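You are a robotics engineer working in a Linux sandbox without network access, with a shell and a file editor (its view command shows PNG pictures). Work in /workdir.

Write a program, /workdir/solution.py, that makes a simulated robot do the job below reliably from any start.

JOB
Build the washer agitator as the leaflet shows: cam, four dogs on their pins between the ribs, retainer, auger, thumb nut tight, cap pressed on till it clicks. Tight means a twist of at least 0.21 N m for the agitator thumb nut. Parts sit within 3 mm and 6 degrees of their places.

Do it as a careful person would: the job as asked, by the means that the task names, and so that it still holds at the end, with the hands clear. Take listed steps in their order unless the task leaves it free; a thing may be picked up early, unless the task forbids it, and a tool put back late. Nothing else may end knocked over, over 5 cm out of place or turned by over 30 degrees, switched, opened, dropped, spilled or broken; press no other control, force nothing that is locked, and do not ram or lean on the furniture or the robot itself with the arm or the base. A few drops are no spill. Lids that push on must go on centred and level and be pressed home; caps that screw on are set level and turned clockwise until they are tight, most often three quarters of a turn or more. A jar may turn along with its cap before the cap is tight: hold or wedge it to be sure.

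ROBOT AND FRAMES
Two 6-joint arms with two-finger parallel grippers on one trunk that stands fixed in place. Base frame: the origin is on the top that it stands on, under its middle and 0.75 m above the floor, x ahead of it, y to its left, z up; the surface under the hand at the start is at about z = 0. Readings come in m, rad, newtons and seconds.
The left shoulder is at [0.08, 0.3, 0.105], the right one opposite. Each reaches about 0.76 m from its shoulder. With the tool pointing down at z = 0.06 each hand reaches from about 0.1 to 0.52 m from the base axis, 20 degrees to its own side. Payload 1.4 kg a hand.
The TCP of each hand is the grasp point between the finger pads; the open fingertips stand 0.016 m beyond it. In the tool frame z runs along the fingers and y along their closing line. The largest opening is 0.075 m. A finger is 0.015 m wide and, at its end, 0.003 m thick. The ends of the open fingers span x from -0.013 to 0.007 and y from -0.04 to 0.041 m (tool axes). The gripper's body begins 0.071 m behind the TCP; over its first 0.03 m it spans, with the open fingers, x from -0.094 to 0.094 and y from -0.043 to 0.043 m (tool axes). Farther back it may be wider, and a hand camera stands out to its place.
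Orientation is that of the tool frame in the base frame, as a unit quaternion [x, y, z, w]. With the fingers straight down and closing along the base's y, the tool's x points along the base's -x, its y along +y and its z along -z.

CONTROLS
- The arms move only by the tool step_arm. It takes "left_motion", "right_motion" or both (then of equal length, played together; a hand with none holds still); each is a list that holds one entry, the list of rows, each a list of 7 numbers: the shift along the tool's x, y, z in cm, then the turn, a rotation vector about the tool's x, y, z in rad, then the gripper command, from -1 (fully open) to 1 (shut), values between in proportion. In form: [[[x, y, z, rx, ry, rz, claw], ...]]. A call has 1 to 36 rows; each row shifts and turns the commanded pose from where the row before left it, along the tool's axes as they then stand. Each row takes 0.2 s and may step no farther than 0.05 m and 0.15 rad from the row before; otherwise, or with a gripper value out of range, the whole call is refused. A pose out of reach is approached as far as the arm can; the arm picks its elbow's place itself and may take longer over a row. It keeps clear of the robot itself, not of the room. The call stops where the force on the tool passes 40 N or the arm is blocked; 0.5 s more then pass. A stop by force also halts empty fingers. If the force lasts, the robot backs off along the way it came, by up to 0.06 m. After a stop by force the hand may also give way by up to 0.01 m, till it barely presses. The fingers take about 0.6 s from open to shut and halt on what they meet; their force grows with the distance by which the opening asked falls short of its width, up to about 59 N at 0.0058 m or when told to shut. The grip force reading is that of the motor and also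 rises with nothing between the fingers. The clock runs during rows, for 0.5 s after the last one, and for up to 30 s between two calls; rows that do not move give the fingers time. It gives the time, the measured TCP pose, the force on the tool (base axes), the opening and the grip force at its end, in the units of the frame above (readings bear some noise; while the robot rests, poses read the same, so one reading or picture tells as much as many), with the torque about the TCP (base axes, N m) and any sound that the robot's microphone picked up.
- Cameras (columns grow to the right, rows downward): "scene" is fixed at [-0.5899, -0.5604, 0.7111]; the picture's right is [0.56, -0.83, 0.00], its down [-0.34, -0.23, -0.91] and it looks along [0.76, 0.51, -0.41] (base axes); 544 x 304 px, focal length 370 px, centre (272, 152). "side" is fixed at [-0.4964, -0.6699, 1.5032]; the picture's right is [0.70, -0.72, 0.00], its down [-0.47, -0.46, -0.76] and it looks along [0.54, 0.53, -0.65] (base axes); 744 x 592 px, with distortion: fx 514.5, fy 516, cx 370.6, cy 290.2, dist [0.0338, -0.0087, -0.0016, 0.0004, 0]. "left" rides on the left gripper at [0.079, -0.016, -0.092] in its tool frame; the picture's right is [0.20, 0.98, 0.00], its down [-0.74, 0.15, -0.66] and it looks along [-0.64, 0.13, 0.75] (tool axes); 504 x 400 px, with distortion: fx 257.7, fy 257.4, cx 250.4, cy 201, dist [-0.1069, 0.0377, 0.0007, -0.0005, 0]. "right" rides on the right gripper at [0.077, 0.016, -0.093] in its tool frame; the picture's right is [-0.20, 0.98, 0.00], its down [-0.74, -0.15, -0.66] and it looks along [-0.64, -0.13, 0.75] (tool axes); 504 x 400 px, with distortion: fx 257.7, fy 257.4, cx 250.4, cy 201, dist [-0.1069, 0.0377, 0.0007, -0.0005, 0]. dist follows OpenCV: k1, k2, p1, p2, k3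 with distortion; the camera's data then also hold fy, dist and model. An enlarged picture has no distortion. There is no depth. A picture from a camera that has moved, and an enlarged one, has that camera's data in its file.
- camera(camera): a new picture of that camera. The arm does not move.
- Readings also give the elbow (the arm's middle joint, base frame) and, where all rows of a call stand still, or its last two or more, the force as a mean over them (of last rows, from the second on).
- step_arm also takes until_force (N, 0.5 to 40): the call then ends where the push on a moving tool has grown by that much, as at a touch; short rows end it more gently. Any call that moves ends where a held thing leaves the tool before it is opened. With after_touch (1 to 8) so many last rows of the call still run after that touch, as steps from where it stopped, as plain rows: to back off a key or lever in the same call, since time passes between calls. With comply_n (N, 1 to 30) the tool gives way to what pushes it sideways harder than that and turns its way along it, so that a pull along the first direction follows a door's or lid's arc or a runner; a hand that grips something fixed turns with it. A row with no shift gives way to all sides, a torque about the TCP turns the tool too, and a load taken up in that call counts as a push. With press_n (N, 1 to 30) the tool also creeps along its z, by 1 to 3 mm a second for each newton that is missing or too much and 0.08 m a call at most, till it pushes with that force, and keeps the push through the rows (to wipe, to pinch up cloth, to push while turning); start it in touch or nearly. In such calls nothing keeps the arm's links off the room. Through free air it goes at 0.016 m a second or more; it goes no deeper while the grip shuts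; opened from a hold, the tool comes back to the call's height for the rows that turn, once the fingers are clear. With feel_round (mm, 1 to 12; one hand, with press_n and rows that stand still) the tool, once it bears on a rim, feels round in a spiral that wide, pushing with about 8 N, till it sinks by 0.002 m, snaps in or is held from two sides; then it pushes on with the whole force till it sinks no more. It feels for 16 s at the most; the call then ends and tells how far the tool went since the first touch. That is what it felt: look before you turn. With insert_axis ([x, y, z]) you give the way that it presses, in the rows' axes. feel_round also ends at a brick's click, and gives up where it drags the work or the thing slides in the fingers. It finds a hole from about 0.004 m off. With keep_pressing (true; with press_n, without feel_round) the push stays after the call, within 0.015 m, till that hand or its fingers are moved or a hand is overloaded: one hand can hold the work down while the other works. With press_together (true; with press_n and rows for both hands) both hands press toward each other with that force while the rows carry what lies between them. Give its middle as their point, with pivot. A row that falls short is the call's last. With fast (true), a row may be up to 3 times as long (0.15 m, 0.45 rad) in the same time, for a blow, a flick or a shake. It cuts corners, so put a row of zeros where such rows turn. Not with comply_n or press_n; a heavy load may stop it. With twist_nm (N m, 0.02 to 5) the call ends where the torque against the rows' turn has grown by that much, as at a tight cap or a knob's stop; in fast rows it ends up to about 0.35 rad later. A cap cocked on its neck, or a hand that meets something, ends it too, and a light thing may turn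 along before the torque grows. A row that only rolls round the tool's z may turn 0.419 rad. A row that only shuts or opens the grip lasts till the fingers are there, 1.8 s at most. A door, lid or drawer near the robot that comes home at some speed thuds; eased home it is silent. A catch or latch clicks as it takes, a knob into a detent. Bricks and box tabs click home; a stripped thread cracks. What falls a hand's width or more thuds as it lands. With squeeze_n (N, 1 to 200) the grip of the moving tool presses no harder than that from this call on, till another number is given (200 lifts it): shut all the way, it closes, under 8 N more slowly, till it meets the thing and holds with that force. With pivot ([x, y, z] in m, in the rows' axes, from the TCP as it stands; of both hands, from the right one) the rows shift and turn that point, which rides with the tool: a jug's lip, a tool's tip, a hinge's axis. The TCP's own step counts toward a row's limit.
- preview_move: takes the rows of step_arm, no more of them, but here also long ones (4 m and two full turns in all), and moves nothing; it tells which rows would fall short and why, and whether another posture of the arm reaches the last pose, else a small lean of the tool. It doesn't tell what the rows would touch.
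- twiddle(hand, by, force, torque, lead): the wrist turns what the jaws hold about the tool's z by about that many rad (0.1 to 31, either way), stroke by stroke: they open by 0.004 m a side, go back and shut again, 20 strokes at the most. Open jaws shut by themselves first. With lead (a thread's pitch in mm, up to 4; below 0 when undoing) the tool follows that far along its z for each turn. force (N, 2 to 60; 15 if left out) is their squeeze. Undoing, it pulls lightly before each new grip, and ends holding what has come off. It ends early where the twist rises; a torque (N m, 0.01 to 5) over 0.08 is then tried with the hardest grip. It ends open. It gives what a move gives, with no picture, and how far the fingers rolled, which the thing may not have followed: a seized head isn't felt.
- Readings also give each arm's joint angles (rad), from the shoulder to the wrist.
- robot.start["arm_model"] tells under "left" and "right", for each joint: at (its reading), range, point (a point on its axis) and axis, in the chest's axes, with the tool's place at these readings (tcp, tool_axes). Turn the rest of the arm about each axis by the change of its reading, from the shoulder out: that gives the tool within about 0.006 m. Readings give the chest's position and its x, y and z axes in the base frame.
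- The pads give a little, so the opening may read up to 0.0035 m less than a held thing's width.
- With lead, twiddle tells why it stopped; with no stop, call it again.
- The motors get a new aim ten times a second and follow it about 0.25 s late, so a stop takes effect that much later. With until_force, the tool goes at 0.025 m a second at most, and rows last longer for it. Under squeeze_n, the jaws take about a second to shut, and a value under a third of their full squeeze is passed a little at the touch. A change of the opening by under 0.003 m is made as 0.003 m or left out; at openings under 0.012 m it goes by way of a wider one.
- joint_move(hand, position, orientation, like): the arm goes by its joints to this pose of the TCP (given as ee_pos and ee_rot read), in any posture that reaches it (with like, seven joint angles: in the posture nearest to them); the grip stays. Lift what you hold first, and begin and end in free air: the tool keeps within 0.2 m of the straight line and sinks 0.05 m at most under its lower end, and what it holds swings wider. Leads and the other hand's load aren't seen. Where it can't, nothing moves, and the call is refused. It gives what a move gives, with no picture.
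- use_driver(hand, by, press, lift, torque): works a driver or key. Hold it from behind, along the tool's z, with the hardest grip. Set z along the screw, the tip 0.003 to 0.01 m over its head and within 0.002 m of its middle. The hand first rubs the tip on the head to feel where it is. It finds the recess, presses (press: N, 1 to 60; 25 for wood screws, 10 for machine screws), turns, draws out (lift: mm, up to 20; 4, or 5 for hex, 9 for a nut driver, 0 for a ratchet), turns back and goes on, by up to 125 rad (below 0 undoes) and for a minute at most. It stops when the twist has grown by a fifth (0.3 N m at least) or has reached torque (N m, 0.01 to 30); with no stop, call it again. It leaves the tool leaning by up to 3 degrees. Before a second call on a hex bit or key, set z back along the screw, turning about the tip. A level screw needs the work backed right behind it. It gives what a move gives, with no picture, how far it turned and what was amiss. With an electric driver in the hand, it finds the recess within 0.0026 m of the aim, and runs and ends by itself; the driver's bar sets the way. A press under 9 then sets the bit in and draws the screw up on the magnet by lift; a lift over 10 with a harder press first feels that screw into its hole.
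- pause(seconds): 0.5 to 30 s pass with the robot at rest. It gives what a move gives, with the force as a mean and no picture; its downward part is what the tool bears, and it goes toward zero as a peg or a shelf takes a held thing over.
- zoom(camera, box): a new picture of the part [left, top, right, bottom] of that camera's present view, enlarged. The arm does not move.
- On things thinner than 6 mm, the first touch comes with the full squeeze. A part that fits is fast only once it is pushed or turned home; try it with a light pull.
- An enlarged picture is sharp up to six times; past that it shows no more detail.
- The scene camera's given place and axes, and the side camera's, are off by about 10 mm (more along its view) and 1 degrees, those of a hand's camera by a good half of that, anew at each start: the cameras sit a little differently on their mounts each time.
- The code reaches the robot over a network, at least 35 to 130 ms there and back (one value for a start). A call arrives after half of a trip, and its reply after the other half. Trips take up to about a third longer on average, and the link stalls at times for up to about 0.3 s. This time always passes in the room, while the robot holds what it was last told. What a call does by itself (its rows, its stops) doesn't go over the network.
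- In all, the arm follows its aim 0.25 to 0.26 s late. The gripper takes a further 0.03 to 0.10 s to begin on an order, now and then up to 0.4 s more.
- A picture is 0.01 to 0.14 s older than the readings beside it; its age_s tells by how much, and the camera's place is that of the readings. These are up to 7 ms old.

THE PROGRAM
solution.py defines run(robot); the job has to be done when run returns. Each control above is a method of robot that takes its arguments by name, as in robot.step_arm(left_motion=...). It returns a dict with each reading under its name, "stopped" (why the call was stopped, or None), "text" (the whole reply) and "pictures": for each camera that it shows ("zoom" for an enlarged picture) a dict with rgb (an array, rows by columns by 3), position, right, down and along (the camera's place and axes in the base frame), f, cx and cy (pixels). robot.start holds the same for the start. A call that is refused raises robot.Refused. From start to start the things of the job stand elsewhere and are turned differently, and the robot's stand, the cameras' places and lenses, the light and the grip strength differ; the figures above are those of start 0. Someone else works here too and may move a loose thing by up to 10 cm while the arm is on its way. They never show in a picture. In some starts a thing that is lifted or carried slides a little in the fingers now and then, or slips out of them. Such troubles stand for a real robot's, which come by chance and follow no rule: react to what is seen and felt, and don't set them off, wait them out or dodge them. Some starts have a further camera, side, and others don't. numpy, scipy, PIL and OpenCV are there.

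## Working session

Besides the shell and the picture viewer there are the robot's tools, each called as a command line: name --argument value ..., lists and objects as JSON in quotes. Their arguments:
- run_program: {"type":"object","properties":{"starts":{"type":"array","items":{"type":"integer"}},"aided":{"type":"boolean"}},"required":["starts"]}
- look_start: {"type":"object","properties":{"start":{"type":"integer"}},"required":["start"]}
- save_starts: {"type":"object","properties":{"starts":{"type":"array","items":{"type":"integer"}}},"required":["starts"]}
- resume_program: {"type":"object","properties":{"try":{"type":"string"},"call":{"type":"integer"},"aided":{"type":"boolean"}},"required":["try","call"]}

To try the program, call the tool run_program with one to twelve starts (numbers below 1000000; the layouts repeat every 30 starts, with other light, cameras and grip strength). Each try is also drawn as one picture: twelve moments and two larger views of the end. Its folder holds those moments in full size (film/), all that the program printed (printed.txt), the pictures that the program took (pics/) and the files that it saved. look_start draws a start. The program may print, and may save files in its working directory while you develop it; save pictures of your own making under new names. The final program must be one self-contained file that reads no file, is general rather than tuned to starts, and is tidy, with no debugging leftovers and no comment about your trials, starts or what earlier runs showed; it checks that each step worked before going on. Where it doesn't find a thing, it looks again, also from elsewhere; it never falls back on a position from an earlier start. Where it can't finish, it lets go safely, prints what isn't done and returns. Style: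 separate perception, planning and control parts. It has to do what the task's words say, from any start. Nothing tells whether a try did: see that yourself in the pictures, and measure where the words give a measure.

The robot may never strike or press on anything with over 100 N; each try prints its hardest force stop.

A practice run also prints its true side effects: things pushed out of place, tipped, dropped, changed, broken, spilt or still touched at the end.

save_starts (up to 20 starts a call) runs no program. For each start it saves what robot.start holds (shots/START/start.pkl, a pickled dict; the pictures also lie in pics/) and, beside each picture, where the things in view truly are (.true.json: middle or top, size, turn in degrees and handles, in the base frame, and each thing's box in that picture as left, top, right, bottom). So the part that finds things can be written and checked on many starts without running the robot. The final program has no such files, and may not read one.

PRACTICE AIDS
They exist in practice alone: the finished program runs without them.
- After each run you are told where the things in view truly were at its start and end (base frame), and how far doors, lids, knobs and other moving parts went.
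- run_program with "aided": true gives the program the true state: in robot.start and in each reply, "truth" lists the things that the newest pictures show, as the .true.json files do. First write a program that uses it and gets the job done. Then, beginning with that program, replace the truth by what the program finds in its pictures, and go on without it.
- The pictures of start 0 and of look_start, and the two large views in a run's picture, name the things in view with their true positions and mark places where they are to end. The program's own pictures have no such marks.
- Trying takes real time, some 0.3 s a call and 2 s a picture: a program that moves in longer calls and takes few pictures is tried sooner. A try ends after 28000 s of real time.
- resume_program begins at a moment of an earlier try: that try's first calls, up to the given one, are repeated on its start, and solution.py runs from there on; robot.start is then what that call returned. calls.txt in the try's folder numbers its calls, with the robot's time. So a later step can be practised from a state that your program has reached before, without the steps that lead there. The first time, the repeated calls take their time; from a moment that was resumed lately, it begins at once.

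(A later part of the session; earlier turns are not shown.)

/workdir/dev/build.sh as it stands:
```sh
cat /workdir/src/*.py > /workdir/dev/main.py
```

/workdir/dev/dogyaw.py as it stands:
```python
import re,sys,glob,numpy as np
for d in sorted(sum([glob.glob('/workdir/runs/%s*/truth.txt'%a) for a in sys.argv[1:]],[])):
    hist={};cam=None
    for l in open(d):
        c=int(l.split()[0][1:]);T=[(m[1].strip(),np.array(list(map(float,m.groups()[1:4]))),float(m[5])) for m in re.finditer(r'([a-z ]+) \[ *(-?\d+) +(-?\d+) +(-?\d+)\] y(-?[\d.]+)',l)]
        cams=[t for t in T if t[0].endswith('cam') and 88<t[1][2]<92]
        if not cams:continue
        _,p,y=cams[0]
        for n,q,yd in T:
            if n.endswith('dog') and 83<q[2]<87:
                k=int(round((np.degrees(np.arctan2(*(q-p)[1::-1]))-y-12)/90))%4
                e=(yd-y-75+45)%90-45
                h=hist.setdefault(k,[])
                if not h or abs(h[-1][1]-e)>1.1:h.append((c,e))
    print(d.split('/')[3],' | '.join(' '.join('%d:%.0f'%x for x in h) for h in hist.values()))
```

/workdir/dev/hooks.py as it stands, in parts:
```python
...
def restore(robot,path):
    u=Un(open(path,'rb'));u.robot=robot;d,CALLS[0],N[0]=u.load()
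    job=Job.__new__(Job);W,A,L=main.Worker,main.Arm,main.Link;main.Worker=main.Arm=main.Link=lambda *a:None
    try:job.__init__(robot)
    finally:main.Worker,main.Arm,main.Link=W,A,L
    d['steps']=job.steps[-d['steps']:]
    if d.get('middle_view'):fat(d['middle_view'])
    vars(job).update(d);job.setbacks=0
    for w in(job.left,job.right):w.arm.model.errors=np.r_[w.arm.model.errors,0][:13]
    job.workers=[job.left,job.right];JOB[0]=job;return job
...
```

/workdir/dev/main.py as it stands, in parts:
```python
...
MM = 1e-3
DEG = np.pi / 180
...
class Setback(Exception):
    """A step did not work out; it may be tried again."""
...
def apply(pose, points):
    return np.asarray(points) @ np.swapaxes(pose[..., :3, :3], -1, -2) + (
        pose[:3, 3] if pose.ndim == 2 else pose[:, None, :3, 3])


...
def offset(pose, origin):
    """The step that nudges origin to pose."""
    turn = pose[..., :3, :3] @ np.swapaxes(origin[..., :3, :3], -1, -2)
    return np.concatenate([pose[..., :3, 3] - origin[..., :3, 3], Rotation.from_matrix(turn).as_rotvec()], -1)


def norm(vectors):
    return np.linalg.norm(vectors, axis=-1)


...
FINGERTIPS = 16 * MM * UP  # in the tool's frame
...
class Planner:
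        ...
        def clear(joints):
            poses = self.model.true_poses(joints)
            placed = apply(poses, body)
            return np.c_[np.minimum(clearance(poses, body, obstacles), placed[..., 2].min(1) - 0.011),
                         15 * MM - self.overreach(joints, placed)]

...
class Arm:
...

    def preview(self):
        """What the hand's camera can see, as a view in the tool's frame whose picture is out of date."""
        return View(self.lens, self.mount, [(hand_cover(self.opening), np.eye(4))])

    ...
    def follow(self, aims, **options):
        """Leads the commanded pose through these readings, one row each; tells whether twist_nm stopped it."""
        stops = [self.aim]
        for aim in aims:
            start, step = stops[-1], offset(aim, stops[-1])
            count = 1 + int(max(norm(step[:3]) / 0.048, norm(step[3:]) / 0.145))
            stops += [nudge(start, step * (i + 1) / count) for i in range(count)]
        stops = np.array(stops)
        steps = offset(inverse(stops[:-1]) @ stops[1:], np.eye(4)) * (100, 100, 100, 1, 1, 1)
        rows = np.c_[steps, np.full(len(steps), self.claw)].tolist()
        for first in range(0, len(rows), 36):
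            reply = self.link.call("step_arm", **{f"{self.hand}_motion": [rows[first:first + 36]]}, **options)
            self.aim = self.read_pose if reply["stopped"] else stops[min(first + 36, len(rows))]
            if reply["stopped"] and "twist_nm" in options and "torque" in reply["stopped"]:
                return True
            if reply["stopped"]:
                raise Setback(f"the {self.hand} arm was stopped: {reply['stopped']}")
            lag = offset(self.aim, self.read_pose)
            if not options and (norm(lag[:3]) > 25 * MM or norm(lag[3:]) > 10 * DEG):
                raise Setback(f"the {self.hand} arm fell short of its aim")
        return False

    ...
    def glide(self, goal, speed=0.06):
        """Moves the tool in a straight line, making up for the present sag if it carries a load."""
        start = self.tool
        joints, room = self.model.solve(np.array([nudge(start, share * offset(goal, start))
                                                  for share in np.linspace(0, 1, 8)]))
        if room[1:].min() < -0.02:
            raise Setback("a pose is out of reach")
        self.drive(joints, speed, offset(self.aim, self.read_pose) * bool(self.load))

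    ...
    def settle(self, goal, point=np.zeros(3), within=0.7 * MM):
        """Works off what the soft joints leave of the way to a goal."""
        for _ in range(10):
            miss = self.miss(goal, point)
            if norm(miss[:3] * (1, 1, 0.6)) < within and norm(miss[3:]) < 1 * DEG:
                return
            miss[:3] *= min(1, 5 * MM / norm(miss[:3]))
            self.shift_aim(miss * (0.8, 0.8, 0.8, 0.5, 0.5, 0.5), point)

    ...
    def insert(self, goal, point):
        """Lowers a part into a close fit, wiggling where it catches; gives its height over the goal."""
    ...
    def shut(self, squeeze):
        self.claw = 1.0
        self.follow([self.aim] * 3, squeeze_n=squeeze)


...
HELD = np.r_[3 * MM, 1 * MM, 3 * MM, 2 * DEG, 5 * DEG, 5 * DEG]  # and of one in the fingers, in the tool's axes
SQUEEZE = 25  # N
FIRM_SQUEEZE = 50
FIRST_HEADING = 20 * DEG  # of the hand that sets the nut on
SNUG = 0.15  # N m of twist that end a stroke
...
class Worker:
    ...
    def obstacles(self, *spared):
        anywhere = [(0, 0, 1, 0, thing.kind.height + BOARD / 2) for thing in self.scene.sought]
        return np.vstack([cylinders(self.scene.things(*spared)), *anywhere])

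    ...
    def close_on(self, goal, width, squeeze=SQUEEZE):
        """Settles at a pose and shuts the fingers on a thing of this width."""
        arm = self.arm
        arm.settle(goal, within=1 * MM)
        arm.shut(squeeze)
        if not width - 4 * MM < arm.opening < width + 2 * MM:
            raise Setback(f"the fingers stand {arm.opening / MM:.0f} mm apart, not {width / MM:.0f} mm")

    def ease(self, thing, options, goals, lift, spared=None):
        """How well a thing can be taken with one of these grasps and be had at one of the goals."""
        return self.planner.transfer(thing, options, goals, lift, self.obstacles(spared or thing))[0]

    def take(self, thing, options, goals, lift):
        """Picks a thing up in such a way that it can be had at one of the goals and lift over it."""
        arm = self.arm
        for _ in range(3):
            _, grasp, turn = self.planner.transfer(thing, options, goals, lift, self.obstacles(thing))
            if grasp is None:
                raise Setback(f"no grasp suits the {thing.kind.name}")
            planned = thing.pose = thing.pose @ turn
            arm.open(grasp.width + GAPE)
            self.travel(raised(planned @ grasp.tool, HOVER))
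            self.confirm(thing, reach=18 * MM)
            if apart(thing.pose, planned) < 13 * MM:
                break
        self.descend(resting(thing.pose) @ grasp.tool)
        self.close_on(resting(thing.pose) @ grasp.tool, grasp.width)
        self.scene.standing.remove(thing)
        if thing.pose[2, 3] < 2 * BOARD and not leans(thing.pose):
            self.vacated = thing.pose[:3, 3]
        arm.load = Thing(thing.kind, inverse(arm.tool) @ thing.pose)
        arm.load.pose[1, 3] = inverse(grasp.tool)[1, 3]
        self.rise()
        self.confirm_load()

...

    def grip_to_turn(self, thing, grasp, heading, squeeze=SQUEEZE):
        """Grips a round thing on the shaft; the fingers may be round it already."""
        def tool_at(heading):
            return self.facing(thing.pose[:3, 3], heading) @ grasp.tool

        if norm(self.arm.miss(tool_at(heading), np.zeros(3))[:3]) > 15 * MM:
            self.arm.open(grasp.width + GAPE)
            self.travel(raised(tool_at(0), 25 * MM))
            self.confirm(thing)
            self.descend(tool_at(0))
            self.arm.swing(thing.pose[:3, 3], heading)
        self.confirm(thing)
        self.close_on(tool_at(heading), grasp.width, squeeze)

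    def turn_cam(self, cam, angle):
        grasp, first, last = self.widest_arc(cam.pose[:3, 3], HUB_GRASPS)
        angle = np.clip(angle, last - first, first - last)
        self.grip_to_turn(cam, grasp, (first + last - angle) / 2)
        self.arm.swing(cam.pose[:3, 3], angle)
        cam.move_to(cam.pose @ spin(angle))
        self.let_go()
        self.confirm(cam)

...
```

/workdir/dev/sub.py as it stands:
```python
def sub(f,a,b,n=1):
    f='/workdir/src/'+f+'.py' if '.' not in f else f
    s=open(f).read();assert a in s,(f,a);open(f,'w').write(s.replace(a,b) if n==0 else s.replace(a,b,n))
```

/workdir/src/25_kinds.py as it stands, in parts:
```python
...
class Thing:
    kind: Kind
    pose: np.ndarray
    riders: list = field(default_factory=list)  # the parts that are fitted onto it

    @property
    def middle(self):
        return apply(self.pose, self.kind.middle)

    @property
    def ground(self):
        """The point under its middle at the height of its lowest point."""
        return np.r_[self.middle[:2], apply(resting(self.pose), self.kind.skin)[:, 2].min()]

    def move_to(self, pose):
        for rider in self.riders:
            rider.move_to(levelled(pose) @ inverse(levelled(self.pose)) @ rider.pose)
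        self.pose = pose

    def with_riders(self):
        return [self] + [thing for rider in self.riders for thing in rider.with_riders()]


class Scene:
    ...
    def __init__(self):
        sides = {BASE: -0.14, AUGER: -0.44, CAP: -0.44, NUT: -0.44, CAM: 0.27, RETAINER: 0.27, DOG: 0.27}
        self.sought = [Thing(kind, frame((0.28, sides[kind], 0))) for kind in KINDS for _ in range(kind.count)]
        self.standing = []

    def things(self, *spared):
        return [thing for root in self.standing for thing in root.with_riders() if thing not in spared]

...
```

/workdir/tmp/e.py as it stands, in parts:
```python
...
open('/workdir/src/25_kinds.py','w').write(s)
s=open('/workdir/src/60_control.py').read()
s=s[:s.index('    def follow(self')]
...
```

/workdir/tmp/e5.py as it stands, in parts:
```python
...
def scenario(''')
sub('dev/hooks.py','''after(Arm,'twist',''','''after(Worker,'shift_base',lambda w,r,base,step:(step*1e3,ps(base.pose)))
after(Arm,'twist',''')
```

```bash
cd /workdir; cat src/10_geometry.py | sed -n 1,60p; grep -n "FINGER" src/*.py | head -20; cat dev/sub.py; cat dev/exp_drop2.py
```

```text
"""Builds the washer agitator: cam, four dogs, retainer, auger, thumb nut and cap.

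The hand cameras find the parts by fitting edge models to their pictures. Each arm first
calibrates its camera on its own fingers, and its joints on a part seen from several sides.
The left hand brings what the right cannot reach to a free spot; the right hand assembles.
"""
import copy
import heapq
import itertools
from collections import namedtuple
from dataclasses import dataclass, field
from functools import cached_property

import cv2
import numpy as np
from scipy.ndimage import gaussian_filter1d
from scipy.optimize import least_squares
from scipy.spatial import ConvexHull
from scipy.spatial.transform import Rotation

MM = 1e-3
DEG = np.pi / 180
UP = np.array([0.0, 0.0, 1.0])


class Setback(Exception):
    """A step did not work out; it may be tried again."""


# ======================================================================================
# Geometry: poses are 4 x 4 matrices, alone or in stacks
# ======================================================================================

inverse = np.linalg.inv


def frame(position=(0, 0, 0), turn=(0, 0, 0)):
    pose = np.eye(4)
    pose[:3, :3] = Rotation.from_rotvec(turn).as_matrix()
    pose[:3, 3] = position
    return pose


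def spin(angle):
    return frame(turn=angle * UP)


def hand_frame(position, heading, pitch):
    """The tool pointing down, its camera looking along heading, its fingers leaning that way by pitch."""
    return frame(position) @ spin(heading) @ frame(turn=(0, np.pi - pitch, 0))


def apply(pose, points):
    return np.asarray(points) @ np.swapaxes(pose[..., :3, :3], -1, -2) + (
        pose[:3, 3] if pose.ndim == 2 else pose[:, None, :3, 3])


def raised(pose, height):
    return frame(height * UP) @ pose

src/20_shapes.py:148:FINGERTIPS = 16 * MM * UP  # in the tool's frame
src/20_shapes.py:149:FINGER_OUTLINE = [(6.3, 21.4, -46), (6, 7.4, -11.5), (5.7, 2.6, 15.8), (4.9, 0, 15.7), (-6.5, 0, 15.2),
src/20_shapes.py:151:FINGER_SECTIONS = [(16, -6, 3), (-11, -28, 7.5), (-46, -66, 21.5), (-57, -94, 24)]  # z, back edge's x, thickness
src/20_shapes.py:164:                for z, back, thickness in FINGER_SECTIONS]
src/25_kinds.py:48:                  @ frame(-5.5 * np.tan(abs(pitch) * DEG) * MM * UP - FINGERTIPS), width * MM)
src/25_kinds.py:55:    return [Grasp(centre @ hand_frame((0, 0, 0), heading * DEG, pitch * DEG) @ frame(depth * MM * UP - FINGERTIPS),
src/30_vision.py:257:    fingers = [Wire(corners) for corners in both_fingers(FINGER_OUTLINE, FULL_OPENING)]
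src/50_planning.py:40:    heights, backs, thicknesses = np.array(FINGER_SECTIONS[::-1]).T
src/70_skills.py:451:            return top @ hand_frame((0, 0, 0), 0, 12 * DEG) @ frame(-FINGERTIPS)
src/70_skills.py:456:        arm.settle(tool_at(6 * MM), FINGERTIPS, 1 * MM)
src/70_skills.py:457:        arm.lower(tool_at(0), FINGERTIPS)
def sub(f,a,b,n=1):
    f='/workdir/src/'+f+'.py' if '.' not in f else f
    s=open(f).read();assert a in s,(f,a);open(f,'w').write(s.replace(a,b) if n==0 else s.replace(a,b,n))
"""practice only: drops parts on purpose, then does the job"""
import hooks
from hooks import *
def landed(job,w,kind,at):
    w.arm.open(.075);th=w.release();job.scene.lose(th);w.arm.open(.075);w.rise(.03)
    if w.go_to_see(at,(.22,.26,.3)):w.arm.look()
    ts=[t for t in TRUTH if t['name'].endswith(kind.name)]
    if ts:t=min(ts,key=lambda t:norm(np.array(t['centre'][:2])-at[:2]));say('LANDED',kind.name,t['centre'],t.get('tilt'))
    job.take_stock()
def topple(job,w,thing,tilt,rng):
    job.use(w);kind=thing.kind
    opts=[g for g in list(kind.grasps)+list(kind.spare_grasps) if kind is not DOG or g.width>.02]
    es=[w.ease(thing,[g],thing.pose@ANY_TURN,HOVER) for g in opts];opts=[g for g,e in zip(opts,es) if e>max(es)-.8]
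    g=max(opts,key=lambda g:norm(g.tool[:2,2]))
    w.take(thing,[g],thing.pose@ANY_TURN,HOVER)
    spots=grid(np.arange(.15,.34,.02),w.side*np.arange(-.05,.5,.02),(0,))
    spots=spots[job.room_at(spots,w.arm.load)>.025]
    spots=spots[rng.permutation(len(spots))[:40]]
    load=w.arm.load;c=[]
    for p in spots:
        for h in(-90,-45,0,45,90):
            for pitch in(-30,-15,20,35,50,70,90,110):
                for z in(.045,.07,.1,.14):
                    c.append(hand_frame(p+(z+kind.radius*.7)*UP,w.arm.model.azimuth(p)+h*DEG,pitch*DEG))
    c=np.array(c);t=np.arccos((c@load.pose)[:,2,2])/DEG;c,t=c[abs(t-tilt)<45],t[abs(t-tilt)<45]
    m=np.concatenate([w.planner.merit(x,w.body(),w.obstacles(),least=.015,overreach=0) for x in np.array_split(c,1+len(c)//300)])
    m=np.where(m>-np.inf,0.3*m-abs(t-tilt)/25-c[:,2,3]/.06,-np.inf)
    w.go_to_any(c[np.argsort(-m)])
    log('DROP',kind.name,ps(w.held().pose));landed(job,w,kind,w.held().pose[:3,3]*(1,1,0))
def drop_at(job,w,thing,p):
    goals=frame(p)@ANY_TURN
    if w is job.right:job.fetch(thing.kind,goals,.005)
    else:job.use(w).take(thing,thing.kind.grasps,goals,.005)
    w.travel(goals[w.best_goal(goals,.005)]@inverse(w.arm.load.pose));log('DROP',thing.kind.name,ps(w.held().pose));landed(job,w,thing.kind,p*(1,1,0))
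def pull_in(job):
    base,=job.scene.loose(BASE);p=base.pose[:3,3];d=(job.right.arm.model.points[1]-p)*(1,1,0);step=unit(d)*(norm(d)-.185)
    job.use(job.right).shift_base(base,step);say('PULLED',step*1e3,(base.pose[:3,3]-p)*1e3)
def scenario(job,n,rng):
    L,R=job.left,job.right;one=lambda k:job.scene.loose(k)[0];b=one(BASE).pose[:3,3]
    at=lambda r,a,z:b+np.array((r*np.cos(a*DEG),r*np.sin(a*DEG),z))
    return [
     [lambda:topple(job,R,one(CAP),90,rng),lambda:topple(job,L,one(DOG),90,rng)],
     [lambda:topple(job,R,one(CAP),150,rng),lambda:drop_at(job,L,one(CAM),one(RETAINER).pose[:3,3]+(0,.045,.05))],
     [lambda:topple(job,R,one(NUT),90,rng),lambda:drop_at(job,R,one(CAM),at(.085,rng.uniform(60,120),.11))],
     [lambda:drop_at(job,R,one(CAP),at(.07,rng.uniform(-120,-60),.13)),lambda:topple(job,L,one(DOG),110,rng)],
     [lambda:drop_at(job,R,one(NUT),at(.08,rng.uniform(-120,-60),.11)),lambda:drop_at(job,R,one(DOG),at(.07,rng.uniform(60,120),.09))],
     [lambda:drop_at(job,R,one(RETAINER),at(.09,rng.uniform(60,120),.11)),lambda:pull_in(job)],
    ][n]
def run(robot):
    job=Job(robot)
    for name,step in job.steps[:2]:
        if not job.attempt(name,step):return
    del job.steps[:2]
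    s=int(os.getcwd().split('start')[-1]);rng=np.random.default_rng(s)
    for act in scenario(job,s%6,rng):
        try:act()
        except (Setback,ValueError) as e:
            say('failed',repr(e))
            try:job.busy.recover();job.take_stock();job.empty_hands()
            except Setback:pass
    job.run()
```

```bash
cd /workdir; cat > tmp/edit1.py <<'E'
import sys; sys.path.insert(0,'/workdir/dev')
from sub import sub
sub('25_kinds','''        self.standing = []

''','''        self.standing = []
        self.snags = []  # cylinders where the fingertips have come down on something unknown

''')
sub('60_control','''    def preview(self):''','''    @property
    def lag(self):
        return offset(self.aim, self.read_pose)

    def preview(self):''')
sub('60_control','''            lag = offset(self.aim, self.read_pose)
            if not options and (norm(lag[:3]) > 25 * MM or norm(lag[3:]) > 10 * DEG):''','''            if not options and (norm(self.lag[:3]) > 25 * MM or norm(self.lag[3:]) > 10 * DEG):''')
sub('60_control','''offset(self.aim, self.read_pose) * bool(self.load))''','''self.lag * bool(self.load))''')
sub('60_control','''        """Works off what the soft joints leave of the way to a goal."""
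        for _ in range(10):
            miss = self.miss(goal, point)
            if norm(miss[:3] * (1, 1, 0.6)) < within and norm(miss[3:]) < 1 * DEG:
                return
''','''        """Works off what the soft joints leave of the way to a goal, unless the empty hand is held up."""
        for _ in range(10):
            miss, held_up = self.miss(goal, point), not self.load and norm(self.lag[:3]) > 14 * MM
            if held_up or norm(miss[:3] * (1, 1, 0.6)) < within and norm(miss[3:]) < 1 * DEG:
                return
''')
sub('70_skills','''*spared)), *anywhere])''','''*spared)), *self.scene.snags, *anywhere])''')
sub('70_skills','''        arm.settle(goal, within=1 * MM)
        arm.shut(squeeze)
''','''        arm.settle(goal, within=1 * MM)
        if arm.miss(goal, np.zeros(3))[2] < -4 * MM:
            tips = apply(arm.tool, FINGERTIPS + np.outer((-1, 1), (0, arm.opening / 2, 0)))
            self.scene.snags += [(x, y, 4 * MM, 0, z) for x, y, z in tips]
            raise Setback("the fingertips are held up")
        self.scene.snags.clear()
        arm.shut(squeeze)
''')
sub('70_skills','''            if grasp is None:
                raise''','''            if grasp is None:
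                self.scene.snags.clear()
                raise''')
sub('70_skills','''SQUEEZE = 25  # N
''','''SQUEEZE = 25  # N
LIGHT_SQUEEZE = 7  # the fingers shut slowly with this, and jolt nothing
''')
sub('70_skills','''(first + last - angle) / 2)''','''(first + last - angle) / 2, LIGHT_SQUEEZE)''')
sub('70_skills','''heading, squeeze=SQUEEZE):
        """Grips a round''','''heading, squeeze):
        """Grips a round''')
sub('dev/hooks.py','''    vars(job).update(d);job.setbacks=0
''','''    vars(job).update(d);job.setbacks=0;vars(job.scene).setdefault('snags',[])
''')
E
python3 tmp/edit1.py; sh dev/build.sh; ls dev; cat dev/resume*.py 2>/dev/null | head -30
```

```text
__pycache__
anyhow.py
build.sh
collect.py
dims.py
dogyaw.py
errfit.py
exp_drop.py
exp_drop2.py
fingerfit.py
fit.py
frames.py
frames2.py
hooks.py
kin.py
last.sh
layouts.py
lib.py
main.py
mc.py
models.py
mont.py
nutstat.py
rect.py
refit.py
slides.py
sol_full.py
sub.py
```

```bash
cd /workdir; cat > solution.py <<'E'
import sys; sys.path.insert(0,'/workdir/dev')
from hooks import *
def run(robot):
    job=restore(robot,'/workdir/runs/033_start64/state_c260.pkl')
    job.steps=job.steps[:3]+job.steps[-1:]
    job.run()
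E
```

```text
(no output)
```

resume_program --try "033_start64" --call 260 --aided true

```text
start 64: the program ran to its end; ended at 722 s after 217 calls; force stops 0; side effects: none; picture: runs/034_start64/film.png
truly, at the start (base frame, m): agitator base middle [0.177, -0.109, 0.076], turned 79.0 degrees; agitator cam middle [0.226, 0.253, 0.026], turned -90.0 degrees; agitator dog middle [0.325, 0.265, 0.015], turned -177.0 degrees; agitator dog middle [0.323, 0.221, 0.015], turned 0.0 degrees; agitator dog middle [0.323, 0.169, 0.015], turned 0.0 degrees; agitator dog middle [0.332, 0.134, 0.015], turned -131.0 degrees; dog retainer middle [0.226, 0.137, 0.017], turned -90.0 degrees; agitator auger middle [0.288, -0.408, 0.05], turned -87.0 degrees; agitator thumb nut middle [0.238, -0.507, 0.016], turned 31.0 degrees; agitator cap middle [0.338, -0.518, 0.024], turned -87.0 degrees; washing machine agitator leaflet middle [0.529, -0.152, 0.133], turned -90.0 degrees; spray bottle trigger middle [0.49, -0.432, 0.225], turned to -0.0 degrees (shut 0.0, open 20.0); spray bottle middle [0.525, -0.442, 0.135], turned -16.0 degrees; dog parts board middle [0.27, 0.195, 0.006], turned -90.0 degrees; auger parts board middle [0.29, -0.448, 0.006], turned -87.0 degrees; dish sponge middle [0.577, 0.128, 0.016]
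truly, at the end (base frame, m): agitator base middle [0.177, -0.109, 0.076], turned 79.0 degrees; agitator cam middle [0.177, -0.109, 0.09], turned 153.0 degrees; agitator dog middle [0.325, 0.265, 0.015], turned -177.0 degrees; agitator dog middle [0.207, -0.117, 0.085], turned 47.0 degrees; agitator dog middle [0.147, -0.1, 0.085], turned -132.0 degrees; agitator dog middle [0.186, -0.078, 0.085], turned 138.0 degrees; dog retainer middle [0.226, 0.137, 0.017], turned -90.0 degrees; agitator auger middle [0.288, -0.408, 0.05], turned -87.0 degrees; agitator thumb nut middle [0.125, -0.334, 0.014], turned -160.0 degrees; agitator cap middle [0.338, -0.518, 0.024], turned -87.0 degrees; auger parts board middle [0.29, -0.448, 0.006], turned -87.0 degrees; spray bottle trigger middle [0.49, -0.432, 0.225], turned to -0.0 degrees (shut 0.0, open 20.0); dog parts board middle [0.27, 0.195, 0.006], turned -90.0 degrees; spray bottle middle [0.525, -0.442, 0.135], turned -16.0 degrees; washing machine agitator leaflet middle [0.529, -0.152, 0.133], turned -90.0 degrees; carrot top middle [0.52, -0.59, 0.012], turned -129.0 degrees
truly, parts that move: spray bottle trigger turns from 0 (shut) to 20 (open) degrees: -0 at the start, -0 to -0 on the way, -0 at the end; pizza box left lid wing turns from 90 (shut) to 0 (open) degrees: 0 at the start, 0 to 0 on the way, 0 at the end
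c268 Trying to fit dog 1: the fingertips are held up.
c477 The agitator is built.
```

```bash
cd /workdir; grep -E "take|shut|==|!!|swing" runs/034_start64/log.txt | cut -c1-200 | head -40; python3 dev/dogyaw.py 034
```

```text
== c260 fit dog 1 t=422 cpu=1 wall=08:56:21 rss=113
!! c268 Trying to fit dog 1: the fingertips are held up.
== c268 recover right opening 41.8
   c285-285 shut 12.6 mm 25 N
   c275-287 take left dog (186.9 56.6 4.4 y-110.9 t0.5)
   c309-309 shut 26.0 mm 25 N
   c301-311 take right dog (330.1 9.9 1.6 y-104.1 t0.3)
== c344 fit dog 2 t=542 cpu=22 wall=08:59:13 rss=145
   c354-354 shut 26.0 mm 22 N
   c346-356 take left dog (318.7 165.7 10.5 y-0.1 t0.2)
   c376-376 shut 26.0 mm 25 N
   c369-378 take right dog (297.6 20.6 3.6 y30.6 t0.2)
== c412 fit dog 3 t=631 cpu=35 wall=09:01:28 rss=145
   c421-421 shut 25.8 mm 25 N
   c414-423 take left dog (318.5 218.3 9.6 y-0.2 t0.2)
   c447-447 shut 26.0 mm 21 N
   c437-449 take right dog (329.8 7.8 0.6 y150.9 t0.2)
== c476 take the hands away t=718 cpu=45 wall=09:03:36 rss=145
!! c477 The agitator is built.
034_start64 337:0 | 404:0 | 469:-1
```

```bash
cd /workdir; printf "import sys; sys.path.insert(0,'/workdir/dev')\nfrom hooks import *\n" > solution.py
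```

```text
(no output)
```

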